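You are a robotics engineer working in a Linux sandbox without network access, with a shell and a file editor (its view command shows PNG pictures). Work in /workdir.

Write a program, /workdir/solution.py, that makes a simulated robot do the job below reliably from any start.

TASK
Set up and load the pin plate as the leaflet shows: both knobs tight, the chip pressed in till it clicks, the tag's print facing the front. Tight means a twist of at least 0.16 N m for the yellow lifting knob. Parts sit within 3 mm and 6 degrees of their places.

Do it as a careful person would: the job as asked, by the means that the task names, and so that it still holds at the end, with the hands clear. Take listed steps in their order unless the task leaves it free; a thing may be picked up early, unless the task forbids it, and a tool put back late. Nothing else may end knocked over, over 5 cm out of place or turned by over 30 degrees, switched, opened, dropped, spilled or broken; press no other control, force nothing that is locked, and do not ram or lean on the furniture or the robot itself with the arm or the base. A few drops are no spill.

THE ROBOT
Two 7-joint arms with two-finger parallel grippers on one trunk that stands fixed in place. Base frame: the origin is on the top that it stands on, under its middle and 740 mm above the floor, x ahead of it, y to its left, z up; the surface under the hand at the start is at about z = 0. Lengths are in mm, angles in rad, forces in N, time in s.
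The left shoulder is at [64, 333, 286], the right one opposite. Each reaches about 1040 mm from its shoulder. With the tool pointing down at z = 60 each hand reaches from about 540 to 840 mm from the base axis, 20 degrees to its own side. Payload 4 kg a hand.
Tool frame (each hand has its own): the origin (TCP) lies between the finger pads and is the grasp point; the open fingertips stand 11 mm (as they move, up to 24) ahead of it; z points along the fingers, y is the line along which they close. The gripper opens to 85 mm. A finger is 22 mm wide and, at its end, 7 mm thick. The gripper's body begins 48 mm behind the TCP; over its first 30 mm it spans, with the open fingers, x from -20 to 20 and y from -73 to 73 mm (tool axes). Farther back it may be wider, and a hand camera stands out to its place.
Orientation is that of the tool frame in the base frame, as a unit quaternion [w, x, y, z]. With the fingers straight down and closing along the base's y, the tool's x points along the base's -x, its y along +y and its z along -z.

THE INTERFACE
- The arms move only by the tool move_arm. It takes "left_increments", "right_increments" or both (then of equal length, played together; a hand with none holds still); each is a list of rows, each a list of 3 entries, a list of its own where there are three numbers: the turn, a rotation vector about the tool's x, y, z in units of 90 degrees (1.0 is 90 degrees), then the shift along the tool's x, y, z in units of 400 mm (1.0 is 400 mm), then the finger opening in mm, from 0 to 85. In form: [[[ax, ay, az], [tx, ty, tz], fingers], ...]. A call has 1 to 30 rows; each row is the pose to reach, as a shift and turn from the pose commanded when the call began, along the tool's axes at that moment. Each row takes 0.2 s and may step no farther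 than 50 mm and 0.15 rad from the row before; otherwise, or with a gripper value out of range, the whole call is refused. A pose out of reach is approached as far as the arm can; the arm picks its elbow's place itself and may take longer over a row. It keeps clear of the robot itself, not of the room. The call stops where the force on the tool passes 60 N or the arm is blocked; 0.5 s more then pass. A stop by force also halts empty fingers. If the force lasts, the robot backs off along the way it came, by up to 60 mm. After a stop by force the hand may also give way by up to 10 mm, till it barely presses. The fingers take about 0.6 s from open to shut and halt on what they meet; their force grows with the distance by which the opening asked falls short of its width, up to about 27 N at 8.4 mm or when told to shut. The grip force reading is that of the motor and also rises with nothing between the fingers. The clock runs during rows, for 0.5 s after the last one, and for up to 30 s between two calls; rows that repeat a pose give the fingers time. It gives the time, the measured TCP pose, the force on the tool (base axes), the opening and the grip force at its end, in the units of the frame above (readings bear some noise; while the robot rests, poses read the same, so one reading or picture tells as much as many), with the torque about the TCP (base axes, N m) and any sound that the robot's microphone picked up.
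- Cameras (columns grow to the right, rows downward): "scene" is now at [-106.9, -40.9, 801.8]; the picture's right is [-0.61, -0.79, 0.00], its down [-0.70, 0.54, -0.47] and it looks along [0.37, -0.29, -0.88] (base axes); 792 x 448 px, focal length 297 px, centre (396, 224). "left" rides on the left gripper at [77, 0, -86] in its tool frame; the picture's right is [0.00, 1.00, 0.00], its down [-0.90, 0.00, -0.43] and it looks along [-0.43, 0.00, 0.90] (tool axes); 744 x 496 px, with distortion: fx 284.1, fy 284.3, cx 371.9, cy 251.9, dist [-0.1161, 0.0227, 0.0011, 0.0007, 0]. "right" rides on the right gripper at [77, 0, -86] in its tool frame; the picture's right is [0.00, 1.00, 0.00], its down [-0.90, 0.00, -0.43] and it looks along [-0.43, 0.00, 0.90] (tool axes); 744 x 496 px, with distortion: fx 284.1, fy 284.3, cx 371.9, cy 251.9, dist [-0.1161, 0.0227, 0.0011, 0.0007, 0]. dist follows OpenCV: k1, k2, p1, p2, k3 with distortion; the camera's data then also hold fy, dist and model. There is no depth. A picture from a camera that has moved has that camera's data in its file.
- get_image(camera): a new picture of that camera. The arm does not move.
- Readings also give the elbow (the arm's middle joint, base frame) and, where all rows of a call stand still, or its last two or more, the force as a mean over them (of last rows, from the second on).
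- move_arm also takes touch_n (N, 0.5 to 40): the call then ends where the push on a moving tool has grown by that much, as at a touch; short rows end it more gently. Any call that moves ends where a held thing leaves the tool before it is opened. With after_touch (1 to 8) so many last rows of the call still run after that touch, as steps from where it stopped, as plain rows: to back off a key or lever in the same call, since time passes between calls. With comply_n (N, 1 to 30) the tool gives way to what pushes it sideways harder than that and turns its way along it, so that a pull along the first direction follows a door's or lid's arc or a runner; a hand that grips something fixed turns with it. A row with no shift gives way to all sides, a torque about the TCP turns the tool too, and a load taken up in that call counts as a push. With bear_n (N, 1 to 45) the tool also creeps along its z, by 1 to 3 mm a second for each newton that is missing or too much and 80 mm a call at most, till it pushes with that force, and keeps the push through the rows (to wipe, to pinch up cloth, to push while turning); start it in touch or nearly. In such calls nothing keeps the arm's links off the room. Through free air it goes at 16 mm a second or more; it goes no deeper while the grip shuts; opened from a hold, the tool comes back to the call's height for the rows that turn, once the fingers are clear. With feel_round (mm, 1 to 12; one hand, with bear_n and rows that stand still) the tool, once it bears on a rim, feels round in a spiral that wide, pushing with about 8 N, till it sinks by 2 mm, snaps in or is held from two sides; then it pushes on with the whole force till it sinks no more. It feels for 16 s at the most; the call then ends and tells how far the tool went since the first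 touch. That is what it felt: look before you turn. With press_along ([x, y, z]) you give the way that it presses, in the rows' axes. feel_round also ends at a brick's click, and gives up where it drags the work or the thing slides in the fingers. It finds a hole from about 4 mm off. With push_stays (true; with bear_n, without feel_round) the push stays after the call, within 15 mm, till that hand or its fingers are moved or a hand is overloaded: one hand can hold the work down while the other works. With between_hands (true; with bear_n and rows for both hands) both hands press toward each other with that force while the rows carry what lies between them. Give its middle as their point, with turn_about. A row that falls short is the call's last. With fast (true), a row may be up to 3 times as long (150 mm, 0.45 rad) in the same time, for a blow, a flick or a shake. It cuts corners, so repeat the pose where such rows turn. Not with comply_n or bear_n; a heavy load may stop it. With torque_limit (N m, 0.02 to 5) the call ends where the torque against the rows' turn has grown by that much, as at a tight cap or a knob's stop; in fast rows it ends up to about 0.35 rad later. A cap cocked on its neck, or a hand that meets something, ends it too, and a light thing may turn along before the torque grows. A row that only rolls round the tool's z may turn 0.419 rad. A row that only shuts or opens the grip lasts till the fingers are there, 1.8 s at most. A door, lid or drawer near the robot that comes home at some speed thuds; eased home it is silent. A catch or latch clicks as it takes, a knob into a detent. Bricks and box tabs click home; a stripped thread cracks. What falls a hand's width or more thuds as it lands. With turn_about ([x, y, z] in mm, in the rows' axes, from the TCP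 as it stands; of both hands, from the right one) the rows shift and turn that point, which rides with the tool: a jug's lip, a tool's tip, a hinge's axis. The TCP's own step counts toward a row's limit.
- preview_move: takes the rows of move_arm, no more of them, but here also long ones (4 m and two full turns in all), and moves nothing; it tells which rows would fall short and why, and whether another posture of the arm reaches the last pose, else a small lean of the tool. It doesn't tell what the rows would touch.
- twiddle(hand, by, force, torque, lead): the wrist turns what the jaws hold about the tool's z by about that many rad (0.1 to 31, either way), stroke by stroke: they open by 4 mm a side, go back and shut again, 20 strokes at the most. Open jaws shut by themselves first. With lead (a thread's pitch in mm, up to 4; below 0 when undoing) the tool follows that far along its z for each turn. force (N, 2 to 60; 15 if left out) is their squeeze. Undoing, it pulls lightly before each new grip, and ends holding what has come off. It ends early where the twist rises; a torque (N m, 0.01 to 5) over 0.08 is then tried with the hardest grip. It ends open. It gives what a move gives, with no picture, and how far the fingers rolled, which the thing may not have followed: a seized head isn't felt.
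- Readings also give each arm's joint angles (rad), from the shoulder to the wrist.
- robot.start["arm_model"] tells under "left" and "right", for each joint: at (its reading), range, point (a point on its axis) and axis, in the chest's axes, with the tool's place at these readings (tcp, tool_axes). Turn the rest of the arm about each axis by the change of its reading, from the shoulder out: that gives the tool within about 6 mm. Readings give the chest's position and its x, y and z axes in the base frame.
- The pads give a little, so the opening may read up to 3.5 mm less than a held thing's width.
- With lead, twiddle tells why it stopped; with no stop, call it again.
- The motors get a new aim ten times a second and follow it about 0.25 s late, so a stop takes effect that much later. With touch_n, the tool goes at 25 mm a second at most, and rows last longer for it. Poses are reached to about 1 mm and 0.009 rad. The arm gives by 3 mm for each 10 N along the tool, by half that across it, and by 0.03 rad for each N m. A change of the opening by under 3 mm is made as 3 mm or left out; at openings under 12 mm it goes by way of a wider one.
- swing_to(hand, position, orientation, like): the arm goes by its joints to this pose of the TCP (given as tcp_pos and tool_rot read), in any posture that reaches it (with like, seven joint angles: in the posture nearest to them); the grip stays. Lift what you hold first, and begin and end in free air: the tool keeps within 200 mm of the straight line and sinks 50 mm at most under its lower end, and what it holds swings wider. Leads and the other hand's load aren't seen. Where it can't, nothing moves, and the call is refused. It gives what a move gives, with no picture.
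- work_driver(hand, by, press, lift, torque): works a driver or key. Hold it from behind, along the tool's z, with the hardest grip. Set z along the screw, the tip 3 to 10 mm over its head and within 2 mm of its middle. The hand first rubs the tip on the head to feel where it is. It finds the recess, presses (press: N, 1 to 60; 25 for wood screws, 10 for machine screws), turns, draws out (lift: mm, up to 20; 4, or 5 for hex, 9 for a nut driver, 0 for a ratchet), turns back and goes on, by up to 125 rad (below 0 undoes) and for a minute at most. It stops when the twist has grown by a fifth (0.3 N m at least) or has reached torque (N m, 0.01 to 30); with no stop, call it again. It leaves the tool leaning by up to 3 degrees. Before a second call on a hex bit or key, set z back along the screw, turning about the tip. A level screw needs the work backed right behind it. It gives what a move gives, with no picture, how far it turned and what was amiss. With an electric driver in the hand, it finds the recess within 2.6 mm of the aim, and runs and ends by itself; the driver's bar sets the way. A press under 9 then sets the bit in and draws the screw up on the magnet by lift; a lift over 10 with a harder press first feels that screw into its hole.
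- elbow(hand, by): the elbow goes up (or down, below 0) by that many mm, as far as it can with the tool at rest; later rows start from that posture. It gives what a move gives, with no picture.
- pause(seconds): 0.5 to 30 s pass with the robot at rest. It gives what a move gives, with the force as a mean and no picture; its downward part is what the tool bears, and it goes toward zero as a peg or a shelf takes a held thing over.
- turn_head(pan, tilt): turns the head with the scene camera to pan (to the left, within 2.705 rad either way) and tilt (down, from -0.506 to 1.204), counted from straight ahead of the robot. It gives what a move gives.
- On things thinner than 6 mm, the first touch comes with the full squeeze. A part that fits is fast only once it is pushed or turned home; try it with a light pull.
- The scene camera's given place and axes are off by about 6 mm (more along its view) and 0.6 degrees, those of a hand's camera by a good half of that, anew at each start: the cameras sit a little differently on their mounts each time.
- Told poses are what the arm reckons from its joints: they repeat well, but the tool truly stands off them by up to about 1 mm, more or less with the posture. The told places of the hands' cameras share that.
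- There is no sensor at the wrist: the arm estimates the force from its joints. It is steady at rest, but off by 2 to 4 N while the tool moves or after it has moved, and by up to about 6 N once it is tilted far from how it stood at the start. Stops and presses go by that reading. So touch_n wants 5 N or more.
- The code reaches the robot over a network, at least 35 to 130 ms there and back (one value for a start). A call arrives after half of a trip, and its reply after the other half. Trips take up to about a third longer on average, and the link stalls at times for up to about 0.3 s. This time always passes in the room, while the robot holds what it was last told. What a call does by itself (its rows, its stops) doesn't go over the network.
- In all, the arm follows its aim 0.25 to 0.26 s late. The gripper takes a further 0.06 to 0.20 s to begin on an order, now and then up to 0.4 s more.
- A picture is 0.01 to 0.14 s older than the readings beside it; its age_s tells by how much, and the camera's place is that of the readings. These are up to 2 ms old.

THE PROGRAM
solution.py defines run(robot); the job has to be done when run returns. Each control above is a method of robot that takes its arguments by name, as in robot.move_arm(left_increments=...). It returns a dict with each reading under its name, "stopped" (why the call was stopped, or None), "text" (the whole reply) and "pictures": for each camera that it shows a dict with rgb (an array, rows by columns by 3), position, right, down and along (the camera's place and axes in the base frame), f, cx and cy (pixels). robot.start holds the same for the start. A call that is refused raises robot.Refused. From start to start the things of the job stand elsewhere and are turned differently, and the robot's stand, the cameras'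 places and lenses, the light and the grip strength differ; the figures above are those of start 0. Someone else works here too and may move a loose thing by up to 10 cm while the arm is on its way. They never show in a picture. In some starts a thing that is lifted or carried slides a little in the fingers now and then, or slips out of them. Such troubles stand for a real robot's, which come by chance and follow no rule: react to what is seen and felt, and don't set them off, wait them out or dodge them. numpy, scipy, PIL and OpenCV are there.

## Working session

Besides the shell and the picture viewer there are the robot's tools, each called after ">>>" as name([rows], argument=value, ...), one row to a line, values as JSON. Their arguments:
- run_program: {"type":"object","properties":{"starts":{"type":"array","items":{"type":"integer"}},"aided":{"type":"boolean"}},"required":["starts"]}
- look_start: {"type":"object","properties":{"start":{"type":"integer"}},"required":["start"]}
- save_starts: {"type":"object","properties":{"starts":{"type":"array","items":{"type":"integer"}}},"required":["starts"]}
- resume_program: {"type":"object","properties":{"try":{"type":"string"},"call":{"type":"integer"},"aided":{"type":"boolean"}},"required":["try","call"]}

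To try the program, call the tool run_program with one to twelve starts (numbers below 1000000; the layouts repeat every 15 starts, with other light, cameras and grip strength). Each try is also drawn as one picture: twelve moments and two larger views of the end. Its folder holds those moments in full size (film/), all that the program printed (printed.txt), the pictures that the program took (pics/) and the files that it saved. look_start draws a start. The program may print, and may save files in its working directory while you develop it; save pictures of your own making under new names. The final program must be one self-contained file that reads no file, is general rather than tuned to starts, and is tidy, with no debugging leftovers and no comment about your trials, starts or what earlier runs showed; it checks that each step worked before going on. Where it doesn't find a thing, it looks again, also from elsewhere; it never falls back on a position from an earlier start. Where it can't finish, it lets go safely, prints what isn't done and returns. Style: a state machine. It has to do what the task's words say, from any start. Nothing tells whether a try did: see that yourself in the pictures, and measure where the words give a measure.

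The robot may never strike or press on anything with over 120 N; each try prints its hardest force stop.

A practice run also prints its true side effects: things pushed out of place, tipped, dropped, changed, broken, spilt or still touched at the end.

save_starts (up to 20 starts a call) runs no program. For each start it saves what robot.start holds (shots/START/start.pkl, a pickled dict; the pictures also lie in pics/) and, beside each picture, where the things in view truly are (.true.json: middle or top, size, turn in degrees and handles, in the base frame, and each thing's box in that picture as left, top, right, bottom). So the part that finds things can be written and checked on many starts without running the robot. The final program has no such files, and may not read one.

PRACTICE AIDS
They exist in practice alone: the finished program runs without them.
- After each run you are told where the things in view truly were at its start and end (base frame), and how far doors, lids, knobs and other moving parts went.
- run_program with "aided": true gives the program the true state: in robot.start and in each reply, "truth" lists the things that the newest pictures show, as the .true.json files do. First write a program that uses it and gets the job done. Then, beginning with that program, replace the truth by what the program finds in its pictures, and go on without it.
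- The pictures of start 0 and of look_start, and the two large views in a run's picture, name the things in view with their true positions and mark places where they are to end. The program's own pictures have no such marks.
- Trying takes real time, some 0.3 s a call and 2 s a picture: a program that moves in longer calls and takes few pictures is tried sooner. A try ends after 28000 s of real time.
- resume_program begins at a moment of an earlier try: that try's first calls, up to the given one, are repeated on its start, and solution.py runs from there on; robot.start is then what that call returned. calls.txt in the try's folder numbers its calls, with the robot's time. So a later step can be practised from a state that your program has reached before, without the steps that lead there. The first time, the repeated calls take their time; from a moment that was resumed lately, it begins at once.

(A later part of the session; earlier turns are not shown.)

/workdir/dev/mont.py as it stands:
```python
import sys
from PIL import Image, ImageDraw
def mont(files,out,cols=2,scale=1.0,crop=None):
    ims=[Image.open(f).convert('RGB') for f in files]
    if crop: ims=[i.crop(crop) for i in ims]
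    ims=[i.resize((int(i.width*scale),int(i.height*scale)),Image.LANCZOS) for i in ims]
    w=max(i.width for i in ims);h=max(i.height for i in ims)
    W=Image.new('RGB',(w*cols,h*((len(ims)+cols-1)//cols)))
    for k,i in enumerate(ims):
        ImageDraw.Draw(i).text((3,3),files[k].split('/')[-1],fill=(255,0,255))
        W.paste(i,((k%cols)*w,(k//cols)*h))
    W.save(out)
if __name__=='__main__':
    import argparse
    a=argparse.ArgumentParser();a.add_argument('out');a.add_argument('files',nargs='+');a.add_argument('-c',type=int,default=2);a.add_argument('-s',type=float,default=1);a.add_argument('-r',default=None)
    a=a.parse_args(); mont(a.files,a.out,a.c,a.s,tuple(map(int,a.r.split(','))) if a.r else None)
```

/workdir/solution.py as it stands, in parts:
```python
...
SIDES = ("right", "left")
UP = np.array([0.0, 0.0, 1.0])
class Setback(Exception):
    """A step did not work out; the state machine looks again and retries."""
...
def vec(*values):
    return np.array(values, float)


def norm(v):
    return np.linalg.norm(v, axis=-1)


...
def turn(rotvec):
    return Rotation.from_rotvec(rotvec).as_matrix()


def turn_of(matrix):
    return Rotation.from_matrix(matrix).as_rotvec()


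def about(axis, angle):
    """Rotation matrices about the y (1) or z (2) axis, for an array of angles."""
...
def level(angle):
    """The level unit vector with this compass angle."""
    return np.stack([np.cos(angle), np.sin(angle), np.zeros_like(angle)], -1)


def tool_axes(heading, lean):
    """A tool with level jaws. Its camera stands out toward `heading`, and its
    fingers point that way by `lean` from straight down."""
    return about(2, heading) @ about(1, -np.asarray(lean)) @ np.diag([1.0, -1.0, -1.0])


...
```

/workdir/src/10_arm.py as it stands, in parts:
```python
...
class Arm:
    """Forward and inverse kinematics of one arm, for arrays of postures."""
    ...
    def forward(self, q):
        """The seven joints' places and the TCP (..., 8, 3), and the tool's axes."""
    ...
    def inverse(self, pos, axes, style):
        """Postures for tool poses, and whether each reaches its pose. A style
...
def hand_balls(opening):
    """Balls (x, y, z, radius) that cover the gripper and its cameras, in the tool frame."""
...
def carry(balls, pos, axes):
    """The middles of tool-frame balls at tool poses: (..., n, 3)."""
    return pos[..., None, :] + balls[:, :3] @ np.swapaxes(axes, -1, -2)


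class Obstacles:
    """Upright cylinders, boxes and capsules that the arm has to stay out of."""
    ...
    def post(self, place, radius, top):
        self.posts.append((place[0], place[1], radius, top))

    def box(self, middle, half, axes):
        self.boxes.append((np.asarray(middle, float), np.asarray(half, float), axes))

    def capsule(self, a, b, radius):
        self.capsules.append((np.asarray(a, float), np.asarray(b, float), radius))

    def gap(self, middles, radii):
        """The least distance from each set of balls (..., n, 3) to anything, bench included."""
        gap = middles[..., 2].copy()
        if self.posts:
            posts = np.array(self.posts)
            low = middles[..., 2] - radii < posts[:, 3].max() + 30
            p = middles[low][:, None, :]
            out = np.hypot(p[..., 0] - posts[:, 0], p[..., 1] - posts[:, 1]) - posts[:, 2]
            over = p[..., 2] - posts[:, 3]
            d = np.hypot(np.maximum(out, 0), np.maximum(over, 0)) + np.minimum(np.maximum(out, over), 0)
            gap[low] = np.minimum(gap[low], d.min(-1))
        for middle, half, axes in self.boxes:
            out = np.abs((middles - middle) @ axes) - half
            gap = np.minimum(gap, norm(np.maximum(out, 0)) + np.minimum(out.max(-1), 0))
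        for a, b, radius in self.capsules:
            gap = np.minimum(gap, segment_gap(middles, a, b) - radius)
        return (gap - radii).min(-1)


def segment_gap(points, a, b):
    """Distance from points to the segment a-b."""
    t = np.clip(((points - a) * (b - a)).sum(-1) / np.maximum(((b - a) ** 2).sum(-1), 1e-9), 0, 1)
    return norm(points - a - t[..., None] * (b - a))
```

```bash
cd /workdir
python3 - <<'EOF'
import re
s=open('src/10_arm.py').read()
s=s.replace('''to anything, bench included."""
        gap = middles[..., 2].copy()''','''to anything."""
        gap = np.full(middles.shape[:-1], 1e3)''')
open('src/10_arm.py','w').write(s)
EOF
cat > src/05_job.py <<'EOF'
# ------------------------------------------------- the job, from the leaflet

@dataclass(frozen=True)
class Kind:
    name: str
    radius: float
    length: float


PIN = Kind("pin", 6.0, 42.0)
TAG = Kind("tag", 1.5, 48.0)
CHIP = Kind("chip", 12.0, 20.0)
KNOB = Kind("knob", 15.0, 30.0)
BRASS = Kind("brass billet", 16.0, 60.0)
ALUMINIUM = Kind("aluminium billet", 22.0, 60.0)
BILLETS = (BRASS, ALUMINIUM)

PIN_SHANK = 12.0
TAG_WIDTH = 50.0
KNOB_TORQUE = 0.16

# The plate's frame has its origin under the plate's middle and x toward the word FRONT.
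PLATE_HALF, PLATE_TOP = vec(95, 160), 20.0
RACK_HALF, RACK_TOP = vec(75, 34), 16.0
RACKS = (vec(30, -260), vec(30, 260))
RACK_HOLES = [rack + vec(x, y) for rack in RACKS for x in (-16, 20, 56) for y in (-18, 18)]
HOLE_RADIUS = 4.2
STUDS, STUD_TOP = (vec(0, -130), vec(0, 130)), 28.0
POCKET, POCKET_FLOOR = vec(66, 128), 12.0
SLOT, SLOT_FLOOR = vec(-68, -122), 7.0
NESTS = ((vec(-46, 52), BRASS), (vec(-46, -52), ALUMINIUM), (vec(46, 52), ALUMINIUM), (vec(46, -52), BRASS))


def nest_holes(middle, billet):
    """The three holes whose pins hold this kind of billet."""
    first = np.pi if billet is BRASS else 0.0
    reach = billet.radius + PIN.radius + 0.7
    return [middle + reach * level(first + k * 2 * np.pi / 3)[:2] for k in range(3)]


PLATE_HOLES = np.array([hole for middle, _ in NESTS for billet in BILLETS for hole in nest_holes(middle, billet)])


@dataclass
class Plate:
    """Where the plate is, with the racks that are bolted down beside it."""
    origin: np.ndarray
    yaw: float

    def at(self, local, z):
        local = np.asarray(local, float)
        flat = local @ about(2, self.yaw)[:2, :2].T
        return self.origin + np.concatenate([flat, np.full(local.shape[:-1] + (1,), z)], -1)

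    def local(self, point):
        return (np.asarray(point)[..., :2] - self.origin[:2]) @ about(2, self.yaw)[:2, :2]

    def floor(self, point):
        """The height of whatever fixed surface is under a point."""
        local = self.local(point)
        z = np.where((np.abs(local) < PLATE_HALF).all(-1), PLATE_TOP, 0.0)
        for rack in RACKS:
            z = np.where((np.abs(local - rack) < RACK_HALF).all(-1), RACK_TOP, z)
        return z + self.origin[2]


@dataclass(eq=False)
class Part:
    """A loose part: the middle of its foot, and the way from its foot to its head."""
    kind: Kind
    foot: np.ndarray
    axis: np.ndarray = field(default_factory=UP.copy)
    facing: float = 0.0

    @property
    def middle(self):
        return self.foot + self.axis * self.kind.length / 2

    @property
    def head(self):
        return self.foot + self.axis * self.kind.length

    @property
    def upright(self):
        return self.axis[2] > 0.9


EOF
cat > src/20_plan.py <<'EOF'
# ---------------------------------------------------------------- planning

TRAVEL_HEIGHT = 86.0
COLUMN_RADIUS = 57.0
STYLES = np.array([(swivel, s2, s6) for swivel in np.radians([-50, -32, -16, 0, 16, 32, 50])
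                   for s2 in (1, -1) for s6 in (1, -1)])


class Planner:
    """Chooses postures and clear joint paths for one arm, in a given state of the room."""

    def __init__(self, arm, fixtures, things):
        self.arm, self.fixtures, self.things = arm, fixtures, things
        self.column = Obstacles()
        self.column.capsule(arm.shoulder * (1, 1, 0), arm.shoulder, COLUMN_RADIUS)
        self.column.capsule(arm.shoulder - 40 * UP, arm.shoulder + 20 * UP, COLUMN_RADIUS + 8)
        self.random = np.random.default_rng(0)

    def hand_gap(self, pos, axes, balls):
        middles = carry(balls, pos, axes)
        return np.minimum(self.things.gap(middles, balls[:, 3]), self.column.gap(middles, balls[:, 3]))

    def link_gap(self, q):
        middles, radii = self.arm.balls(q)
        joints, axes = self.arm.forward(q)
        gap = np.minimum(self.things.gap(middles, radii), self.fixtures.gap(middles, radii))
        gap = np.minimum(gap, self.column.gap(middles[..., 7:, :], radii[7:]))
        rough = np.array([(0, 0, -20, 45), (0, 45, -75, 30), (0, -45, -75, 30), (83, 0, -103, 26), (62, 0, -160, 45)])
        own = segment_gap(carry(rough, joints[..., 7, :], axes), joints[..., 1:2, :], joints[..., 3:4, :])
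        return np.minimum(gap, (own - rough[:, 3] - COLUMN_RADIUS).min(-1))

    def postures(self, pos, axes, balls, rise=0.0):
        """Ways to hold the tool at any of the poses given, and straight above it up to `rise`.
        Gives each way's cost, the index of its pose, and its posture at the top."""
        heights = np.linspace(0, rise, 3 if rise else 1)
        gap = np.min([self.hand_gap(pos + h * UP, axes, balls) for h in heights], 0)
        free = (gap > 0.5) & (self.fixtures.gap(carry(balls, pos, axes), balls[:, 3]) > 0.3)
        pose, style = (grid.ravel() for grid in np.meshgrid(np.flatnonzero(free), np.arange(len(STYLES))))
        cost = 0.12 * np.maximum(12 - gap[pose], 0) + 0.5 * np.abs(STYLES[style, 0]) + 0.2 * (STYLES[style, 2] < 0)
        q = below = np.zeros((0, 7))
        for h in heights:
            if not len(pose):
                return cost, pose, q[:0]
            q, good = self.arm.inverse(pos[pose] + h * UP, axes[pose], STYLES[style])
            slack = self.arm.slack(q)
            good &= (slack.min(-1) > 0.04) & (q[:, 3] > 0.25) & (np.abs(q[:, 2]) < 1.9) & (np.abs(q[:, 5]) > 0.12)
            if h:
                good &= np.abs(q - below).max(-1) < 0.7
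            pose, style, cost, q, slack = pose[good], style[good], cost[good], q[good], slack[good]
            links = self.link_gap(q)
            strain = (3 * np.maximum(0.3 - slack, 0).sum(-1) + 3 * np.maximum(0.45 - np.abs(q[:, 5]), 0)
                      + 2 * np.maximum(0.7 - q[:, 3], 0) + 0.03 * np.maximum(30 - links, 0))
            good = links > 3
            pose, style, cost, q = pose[good], style[good], (cost + strain / len(heights))[good], q[good]
            below = q
        return cost, pose, q

    def _room(self, q, balls):
        joints, axes = self.arm.forward(q)
        pos = joints[..., 7, :]
        height = (carry(balls, pos, axes)[..., 2] - balls[:, 3]).min(-1)
        return np.stack([self.hand_gap(pos, axes, balls), self.link_gap(q), height - TRAVEL_HEIGHT + 12], -1)

    def path(self, start, goal, balls):
        """Postures to pass through, so that each straight joint move between them is clear."""
        ends = self._room(np.array([start, goal]), balls)

        def clear(a, b):
            q = np.linspace(a, b, int(np.abs(b - a).max() / 0.06) + 3)
            need = np.full((len(q), 3), 12.0)
            for end, room in zip((start, goal), ends):
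                away = np.abs(q - end).max(-1)[:, None]
                need = np.minimum(need, room - 2 + 25 * away)
            return (self._room(q, balls) >= need).all()

        if clear(start, goal):
            return [goal]
        low, high = self.arm.limits[:, 0] + 0.1, self.arm.limits[:, 1] - 0.1
        spread = vec(1, 0.7, 0.7, 0.9, 0.8, 0.8, 0.6)
        from_start, to_goal = [], []
        for width in (0.15, 0.3, 0.5, 0.8):
            share = self.random.uniform(0, 1, (150, 1))
            vias = start + share * (goal - start) + self.random.normal(0, width, (150, 7)) * spread
            vias = np.clip(vias, low, high)
            vias = vias[(self._room(vias, balls) > 25).all(-1)]
            detour = norm(vias - start) + norm(vias - goal)
            for via in vias[np.argsort(detour)][:25]:
                leaves, arrives = clear(start, via), clear(via, goal)
                if leaves and arrives:
                    return [via, goal]
                from_start += [via] * int(leaves)
                to_goal += [via] * int(arrives)
            pairs = sorted(itertools.product(from_start, to_goal),
                           key=lambda p: norm(p[0] - start) + norm(p[1] - p[0]) + norm(goal - p[1]))
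            for first, second in pairs[:20]:
                if clear(first, second):
                    return [first, second, goal]
        return None


def travel_cost(a, b):
    change = np.abs(a - b)
    return 0.35 * change.max(-1) + 0.08 * change.sum(-1)


EOF
cat > src/30_hand.py <<'EOF'
# ------------------------------------------------------------------ motion

class Hand:
    """One arm of the robot, moved by absolute tool poses."""

    def __init__(self, robot, readings, side):
        self.robot, self.readings, self.side = robot, readings, side
        self.arm = Arm(robot.start, side)
        self.asked = min(self.opening, 85.0)

    def _read(self, name):
        return self.readings[f"{self.side}_{name}"]

    @property
    def pos(self):
        return np.array(self._read("tcp_pos"), float)

    @property
    def axes(self):
        return Rotation.from_quat(np.roll(self._read("tool_rot"), -1)).as_matrix()

    @property
    def joints(self):
        return np.array(self._read("joint angles"), float)

    @property
    def force(self):
        return np.array(self._read("contact_force"), float)

    @property
    def opening(self):
        return float(self._read("opening"))

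    def call(self, control, **arguments):
        try:
            reply = getattr(self.robot, control)(**arguments)
        except self.robot.Refused as refusal:
            raise Setback(f"{control} was refused: {refusal}") from refusal
        self.readings.update(reply)
        return reply

    def rows(self, pos, axes, step=30.0, hold=0):
        shift = self.axes.T @ (pos - self.pos)
        spin = turn_of(self.axes.T @ axes)
        count = int(min(max(norm(shift) / step, norm(spin) / 0.12) + 1, 30 - hold))
        shares = list(np.arange(1, count + 1) / count) + [1.0] * hold
        return [[(spin * s / (np.pi / 2)).tolist(), (shift * s / 400).tolist(), float(self.asked)] for s in shares]

    def move(self, pos=None, axes=None, opening=None, step=30.0, hold=0, **options):
        """A straight move; what is left out stays as it is."""
        if opening is not None:
            self.asked = float(np.clip(opening, 0, 85))
        rows = self.rows(self.pos if pos is None else pos, self.axes if axes is None else axes, step, hold)
        return self.call("move_arm", **{f"{self.side}_increments": rows}, **options)

    def grip(self, opening):
        return self.move(opening=opening, hold=1)

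    def swing(self, q):
        joints, axes = self.arm.forward(q)
        reply = self.call("swing_to", hand=self.side, position=joints[7].tolist(), like=q.tolist(),
                          orientation=np.roll(Rotation.from_matrix(axes).as_quat(), 1).tolist())
        if reply["stopped"] or norm(self.pos - joints[7]) > 15:
            raise Setback(f"the {self.side} arm did not arrive: {reply['stopped']}")

    def capsules(self):
        """The arm as an obstacle for the other one."""
        p = self.arm.forward(self.joints)[0]
        camera = self.pos + self.axes @ vec(70, 0, -130)
        return [(p[0] * (1, 1, 0), p[0], COLUMN_RADIUS), (p[0] + 60 * UP, p[1], COLUMN_RADIUS + 10),
                (p[1], p[3], 75), (p[3], p[5], 70), (p[5], p[6], 65), (p[6], p[7], 90), (camera, camera, 65)]


EOF
cat > src/40_view.py <<'EOF'
# ------------------------------------------------------------------ vision

class View:
    """A picture with its camera. `told` is the camera's pose as the robot gives it."""

    def __init__(self, picture, side=None, hand=None):
        self.side = side
        self.rgb = np.asarray(picture["rgb"], np.float32)
        self.focal = vec(picture["f"], picture.get("fy", picture["f"]))
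        self.centre = vec(picture["cx"], picture["cy"])
        self.dist = np.array(picture.get("dist", np.zeros(5)), float)
        axes = np.array([picture["right"], picture["down"], picture["along"]], float).T
        self.told = np.array(picture["position"], float), Rotation.from_matrix(axes).as_matrix()
        self.origin, self.axes = self.told
        self.free = np.zeros(self.rgb.shape[:2], np.uint8)
        self.free[2:-2, 2:-2] = 1
        self.holes = None
        if hand is not None:
            self.tool = hand.pos, hand.axes
            self._hide(hand_balls(hand.opening))

    def _hide(self, balls):
        middles = carry(balls, *self.tool)
        depth = (middles - self.origin) @ self.axes[:, 2]
        for (u, v), radius, d in zip(self.project(middles), balls[:, 3], depth):
            if d > 25 and abs(u) < 2000 and abs(v) < 2000:
                size = self.focal[0] * (radius + 4.5) / d
                cv2.circle(self.free, (int(u), int(v)), int(size), 0, -1)

    def correct(self, error):
        """Places the camera by a shift and a turn in its own axes."""
        origin, axes = self.told
        self.origin, self.axes = origin + axes @ error[:3], axes @ turn(error[3:])

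    def project(self, points):
        """Pixels of points; those behind the camera or far aside land outside the picture."""
        seen = (np.asarray(points) - self.origin) @ self.axes
        depth = np.maximum(seen[..., 2], 1e-3)
        x, y = np.clip(seen[..., 0] / depth, -9, 9), np.clip(seen[..., 1] / depth, -9, 9)
        k1, k2, p1, p2, k3 = self.dist
        r2 = x * x + y * y
        near = np.minimum(r2, 4.5)
        scale = 1 + near * (k1 + near * (k2 + near * k3))
        bent = np.stack([x * scale + 2 * p1 * x * y + p2 * (r2 + 2 * x * x),
                         y * scale + 2 * p2 * x * y + p1 * (r2 + 2 * y * y)], -1)
        return bent * self.focal + self.centre

    def sample(self, points, image=None):
        """The picture's values at points (rows, columns, 3), and which of them it shows."""
        pixels = self.project(points).astype(np.float32)
        values = cv2.remap(self.rgb if image is None else image, pixels, None, cv2.INTER_LINEAR)
        return values, cv2.remap(self.free, pixels, None, cv2.INTER_NEAREST) > 0

    def through(self, points, z):
        """Where the lines of sight to points meet the height z."""
        rays = points - self.origin
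        return self.origin + rays * ((z - self.origin[2]) / rays[..., 2])[..., None]


def grid(low, high, step, z):
    """Points of a level grid; rows run along x and columns along y."""
    x, y = np.meshgrid(np.arange(low[0], high[0] + step / 2, step),
                       np.arange(low[1], high[1] + step / 2, step), indexing="ij")
    return np.stack([x, y, np.full_like(x, z, float)], -1)


def ring_kernel(inner, outer):
    size = int(np.ceil(outer)) + 1
    r = np.hypot(*np.mgrid[-size:size + 1, -size:size + 1])
    kernel = (np.clip(outer - r + 0.5, 0, 1) - np.clip(inner - r + 0.5, 0, 1) * (inner > 0)).astype(np.float32)
    return kernel / kernel.sum()


def peaks(score, least, apart):
    """Rows and columns of the local maxima over `least`, the best first."""
    top = cv2.dilate(score, np.ones((2 * apart + 1,) * 2, np.uint8))
    found = np.argwhere((score >= top) & (score > least))
    return found[np.argsort(-score[tuple(found.T)])]


EOF
cat > dev/e5.py <<'EOF'
import pickle,time,types
def run(robot):
    np.set_printoptions(precision=2,suppress=True,linewidth=200)
    readings=dict(robot.start); hands={s:Hand(robot,readings,s) for s in SIDES}
    log=open('log.txt','w'); shots=[]
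    def planner(side):
        fx=Obstacles();fx.box((70,0,-50),(360,950,50),np.eye(3))
        th=Obstacles();th.post((0,0),58,85);th.box((15,0,95),(75,35,22),np.eye(3));th.capsule((0,0,100),(-150,0,740),35);th.capsule((-130,0,790),(-130,0,790),110)
        th.box((-50-87,-400,150-50),(100,500,220),about(1,-np.radians(25)))
        for c in hands['left' if side=='right' else 'right'].capsules(): th.capsule(*c)
        return Planner(hands[side].arm,fx,th)
    def look(side,cam,heading,lean,snap=True):
        t=time.time();P=planner(side);h=hands[side]
        hs=np.radians(heading+np.array([-10,0,10.]));R=tool_axes(hs,np.radians(lean)+0*hs);pos=np.array(cam,float)-R@vec(77,0,-86)
        balls=hand_balls(85);cost,pose,q=P.postures(pos,R,balls)
        if not len(cost): print('no posture',side,cam,file=log);return
        k=np.argmin(cost+travel_cost(q,h.joints));path=P.path(h.joints,q[k],balls)
        print(side,cam,cost[k],path,time.time()-t,file=log)
        for w in path:
            try: h.swing(w)
            except Setback as e: print(e,file=log);print(e)
            print('   ',h.joints,readings['clock'],file=log)
        if snap: shot(side)
    def shot(cam):
        r=robot.get_image(camera=cam);h=hands.get(cam)
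        shots.append((cam,r['pictures'][cam],h and types.SimpleNamespace(pos=h.pos,axes=h.axes,opening=h.opening),r.get('truth'),dict((k,v) for k,v in readings.items() if 'joint a' in k)))
    look('left',(330,120,400),180,0,False)
    look('right',(90,-640,400),180,0)
    look('right',(170,-560,360),120,15)
    look('right',(330,-400,330),120,15)
    look('right',(260,-200,400),160,10)
    look('right',(330,-440,240),90,25)
    look('right',(250,-700,380),60,10)
    robot.turn_head(pan=-1.3,tilt=1.1);shot('scene')
    look('left',(130,-110,380),180,5)
    look('left',(230,-280,300),230,20)
    look('left',(250,-60,400),130,5)
    pickle.dump(shots,open('shots.pkl','wb'))
EOF
cat src/[0-4]*.py dev/e5.py > solution.py
```

```text
(no output)
```

>>> run_program(starts=[2], aided=true)

```text
start 2: the program ran to its end; ended at 41 s after 21 calls; force stops 0; side effects: none; picture: runs/006_start2/film.png
truly, at the start (base frame, mm): nest pin middle [286.0, -668.0, 25.0], turned 90.0 degrees; nest pin middle [286.0, -632.0, 25.0], turned 90.0 degrees; nest pin middle [250.0, -668.0, 25.0], turned 90.0 degrees; nest pin middle [286.0, -148.0, 25.0], turned 90.0 degrees; nest pin middle [286.0, -112.0, 25.0], turned 90.0 degrees; nest pin middle [250.0, -148.0, 25.0], turned 90.0 degrees; nest pin middle [250.0, -632.0, 25.0], turned 90.0 degrees; nest pin middle [214.0, -668.0, 25.0], turned 90.0 degrees; nest pin middle [207.0, -594.0, 6.0], turned 5.0 degrees; nest pin middle [250.0, -112.0, 25.0], turned 90.0 degrees; nest pin middle [214.0, -148.0, 25.0], turned 90.0 degrees; nest pin middle [214.0, -112.0, 25.0], turned 90.0 degrees; brass billet middle [47.0, -774.0, 30.0], turned 32.0 degrees; aluminium billet middle [31.0, -107.0, 30.0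], turned 83.0 degrees; aluminium billet middle [317.0, -537.0, 30.0], turned 56.0 degrees; brass billet middle [110.0, -203.0, 30.0], turned 72.0 degrees
truly, at the end (base frame, mm): nest pin middle [286.0, -668.0, 25.0], turned 90.0 degrees; nest pin middle [286.0, -632.0, 25.0], turned 90.0 degrees; nest pin middle [250.0, -668.0, 25.0], turned 90.0 degrees; nest pin middle [286.0, -148.0, 25.0], turned 90.0 degrees; nest pin middle [286.0, -112.0, 25.0], turned 90.0 degrees; nest pin middle [250.0, -148.0, 25.0], turned 90.0 degrees; nest pin middle [250.0, -632.0, 25.0], turned 90.0 degrees; nest pin middle [214.0, -668.0, 25.0], turned 90.0 degrees; nest pin middle [207.0, -594.0, 6.0], turned 5.0 degrees; nest pin middle [250.0, -112.0, 25.0], turned 90.0 degrees; nest pin middle [214.0, -148.0, 25.0], turned 90.0 degrees; nest pin middle [214.0, -112.0, 25.0], turned 90.0 degrees; brass billet middle [47.0, -774.0, 30.0], turned 32.0 degrees; aluminium billet middle [31.0, -107.0, 30.0], turned 83.0 degrees; aluminium billet middle [317.0, -537.0, 30.0], turned 56.0 degrees; brass billet middle [110.0, -203.0, 30.0], turned 72.0 degrees
```

```bash
cd /workdir; cat runs/006_start2/log.txt; P=runs/006_start2/pics; python3 dev/mont.py pics/m.png $(ls $P/*.png | grep -v /000) -c 3 -s 0.7
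```

```text
left (330, 120, 400) 0.0 [array([ 0.54,  0.24, -0.  ,  1.56,  0.  ,  1.34,  2.6 ])] 0.006277799606323242
    [ 0.52  0.24 -0.04  1.56  0.01  1.35  2.59] 3.0
right (90, -640, 400) 0.0 [array([-1.26,  0.09,  0.  ,  1.75, -0.  ,  1.31, -2.06])] 0.005971670150756836
    [-1.15  0.08  0.12  1.75 -0.02  1.31 -2.03] 5.8
right (170, -560, 360) 0.13962634015954636 [array([-0.39,  0.3 ,  0.85,  1.8 , -0.13,  1.39, -2.73])] 0.006015300750732422
    [-0.38  0.3   0.86  1.8  -0.14  1.39 -2.73] 9.0
right (330, -400, 330) 0.5399611321715195 [array([ 0.47,  0.7 ,  1.52,  1.84, -0.63,  1.58, -2.79])] 0.0059909820556640625
    [ 0.47  0.7   1.52  1.84 -0.63  1.57 -2.79] 12.1
right (260, -200, 400) 0.8245923709397217 [array([ 1.52,  0.58,  1.85,  1.84, -0.52,  1.66, -2.88])] 0.006869792938232422
    [ 1.51  0.61  1.87  1.84 -0.53  1.68 -2.85] 15.7
right (330, -440, 240) 0.8679196743704353 [array([ 0.05,  0.86,  1.29,  1.98, -0.84,  1.52, -2.9 ])] 0.006096839904785156
    [ 0.04  0.85  1.28  1.98 -0.83  1.52 -2.9 ] 20.4
right (250, -700, 380) 0.6363323129985824 [array([ 1.08, -0.73,  1.8 ,  1.46, -2.61, -1.51, -1.52])] 0.007384300231933594
    [ 1.07 -0.75  1.76  1.46 -2.58 -1.52 -1.55] 30.2
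left (130, -110, 380) 0.0 [array([ 1.21,  0.4 , -0.  ,  1.41, -0.08,  1.36,  1.95])] 0.005972623825073242
    [ 1.2   0.4  -0.01  1.42 -0.08  1.35  1.95] 34.6
left (230, -280, 300) 0.0 [array([ 1.06,  0.77, -0.  ,  1.15, -0.37,  1.18,  1.51])] 0.005421161651611328
    [ 1.08  0.77  0.03  1.14 -0.38  1.19  1.52] 36.8
left (250, -60, 400) 0.13962634015954636 [array([ 0.8 ,  0.57, -0.45,  1.14,  0.19,  1.56,  2.63])] 0.005763053894042969
    [ 0.81  0.56 -0.43  1.15  0.18  1.55  2.64] 40.9
```

View /workdir/pics/m.png

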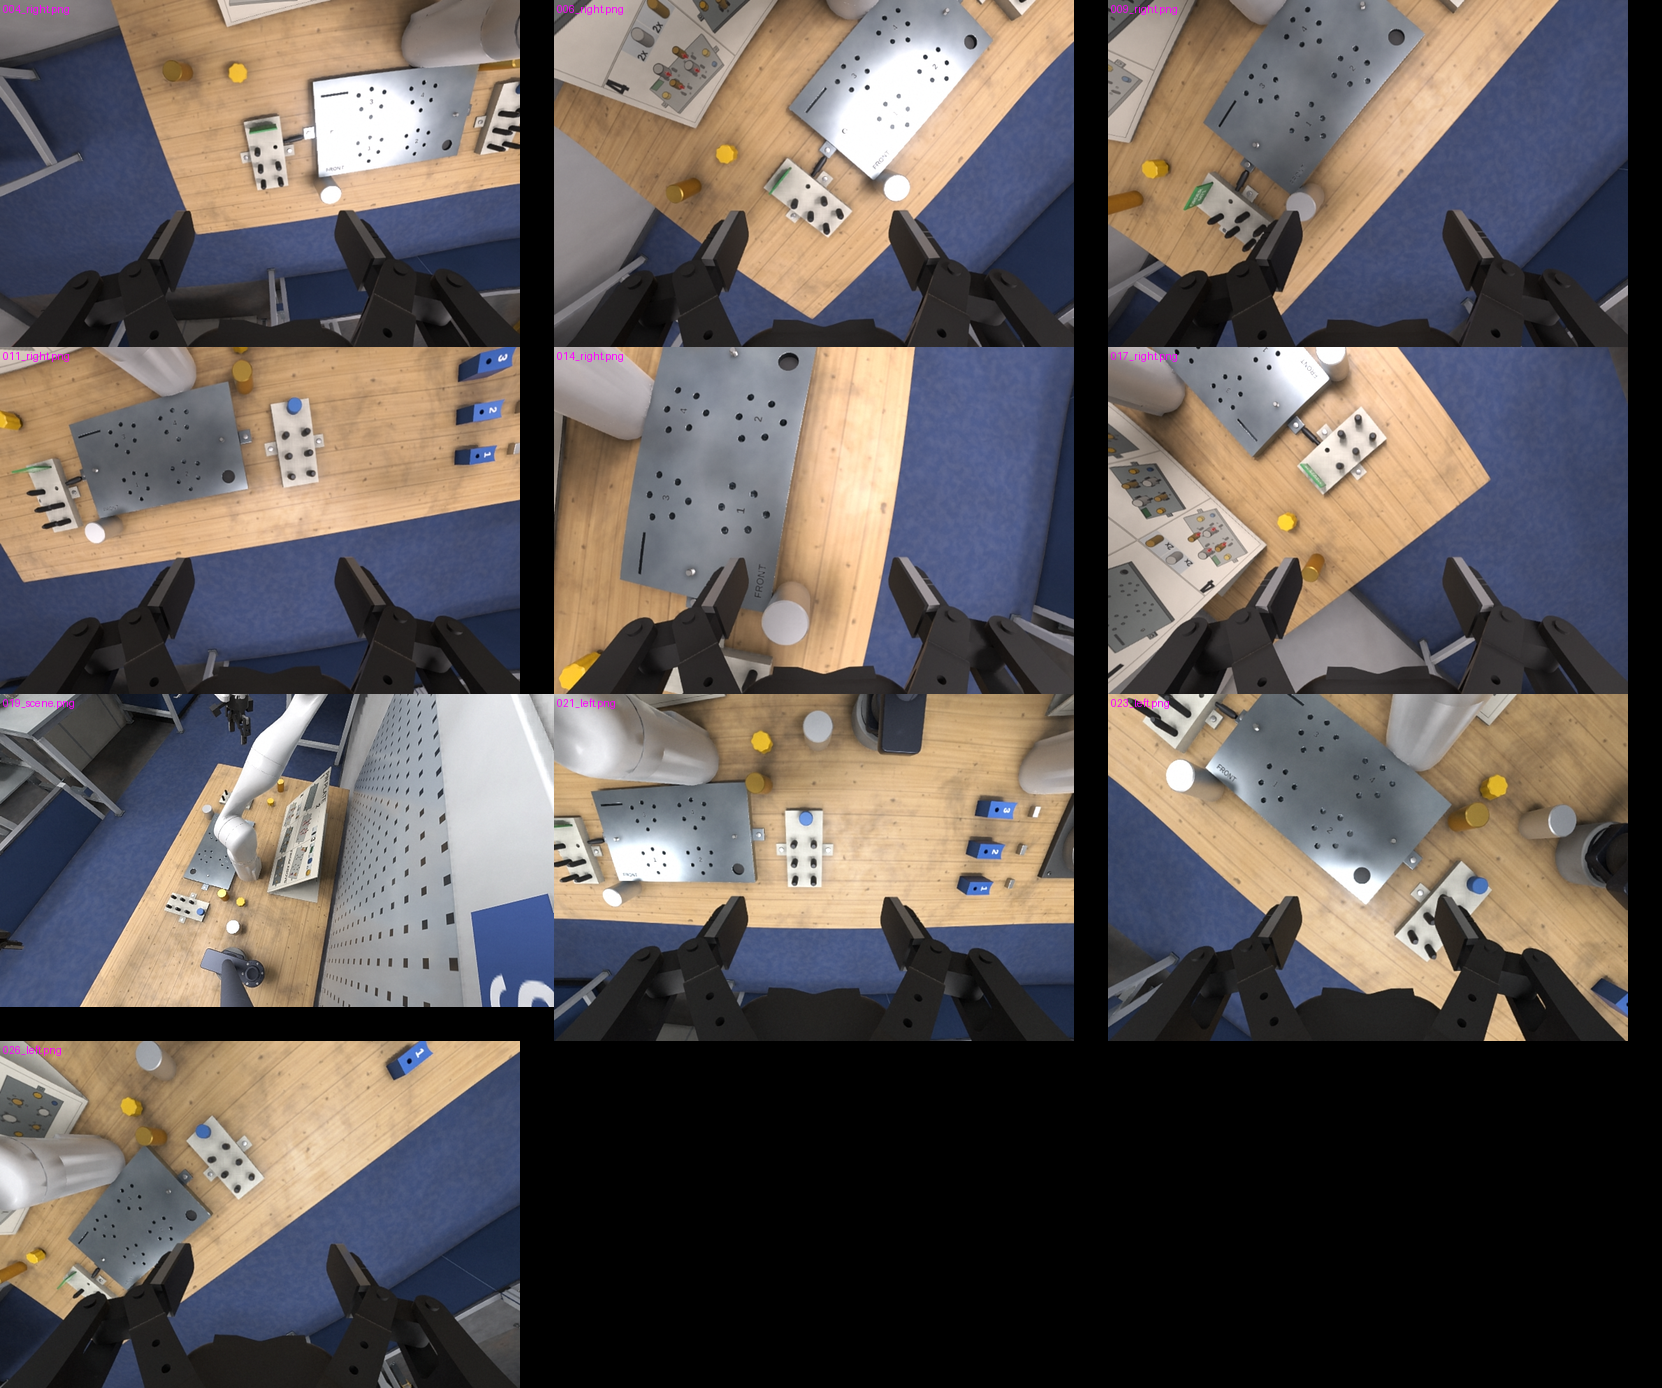

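```bash
cd /workdir; python3 - <<'EOF'
s=open('dev/e5.py').read()
a=s.index("    look('left',(330,120");b=s.index("    pickle.dump")
s=s[:a]+'''    look('left',(330,120,400),180,0,False)
    look('right',(80,-660,400),180,5)
    look('right',(50,-570,380),250,0)
    look('right',(340,-400,330),350,0)
    look('right',(350,-230,330),20,-10)
    look('right',(330,-480,250),300,-10)
    look('right',(290,-700,390),330,0)
    robot.turn_head(pan=-1.3,tilt=1.1);shot('scene')
    look('left',(130,-110,380),180,5)
    look('left',(230,-280,300),230,20)
    look('left',(310,-60,390),330,5)
'''+s[b:]
open('dev/e5.py','w').write(s)
EOF
cat src/[0-4]*.py dev/e5.py > solution.py
```

```text
(no output)
```

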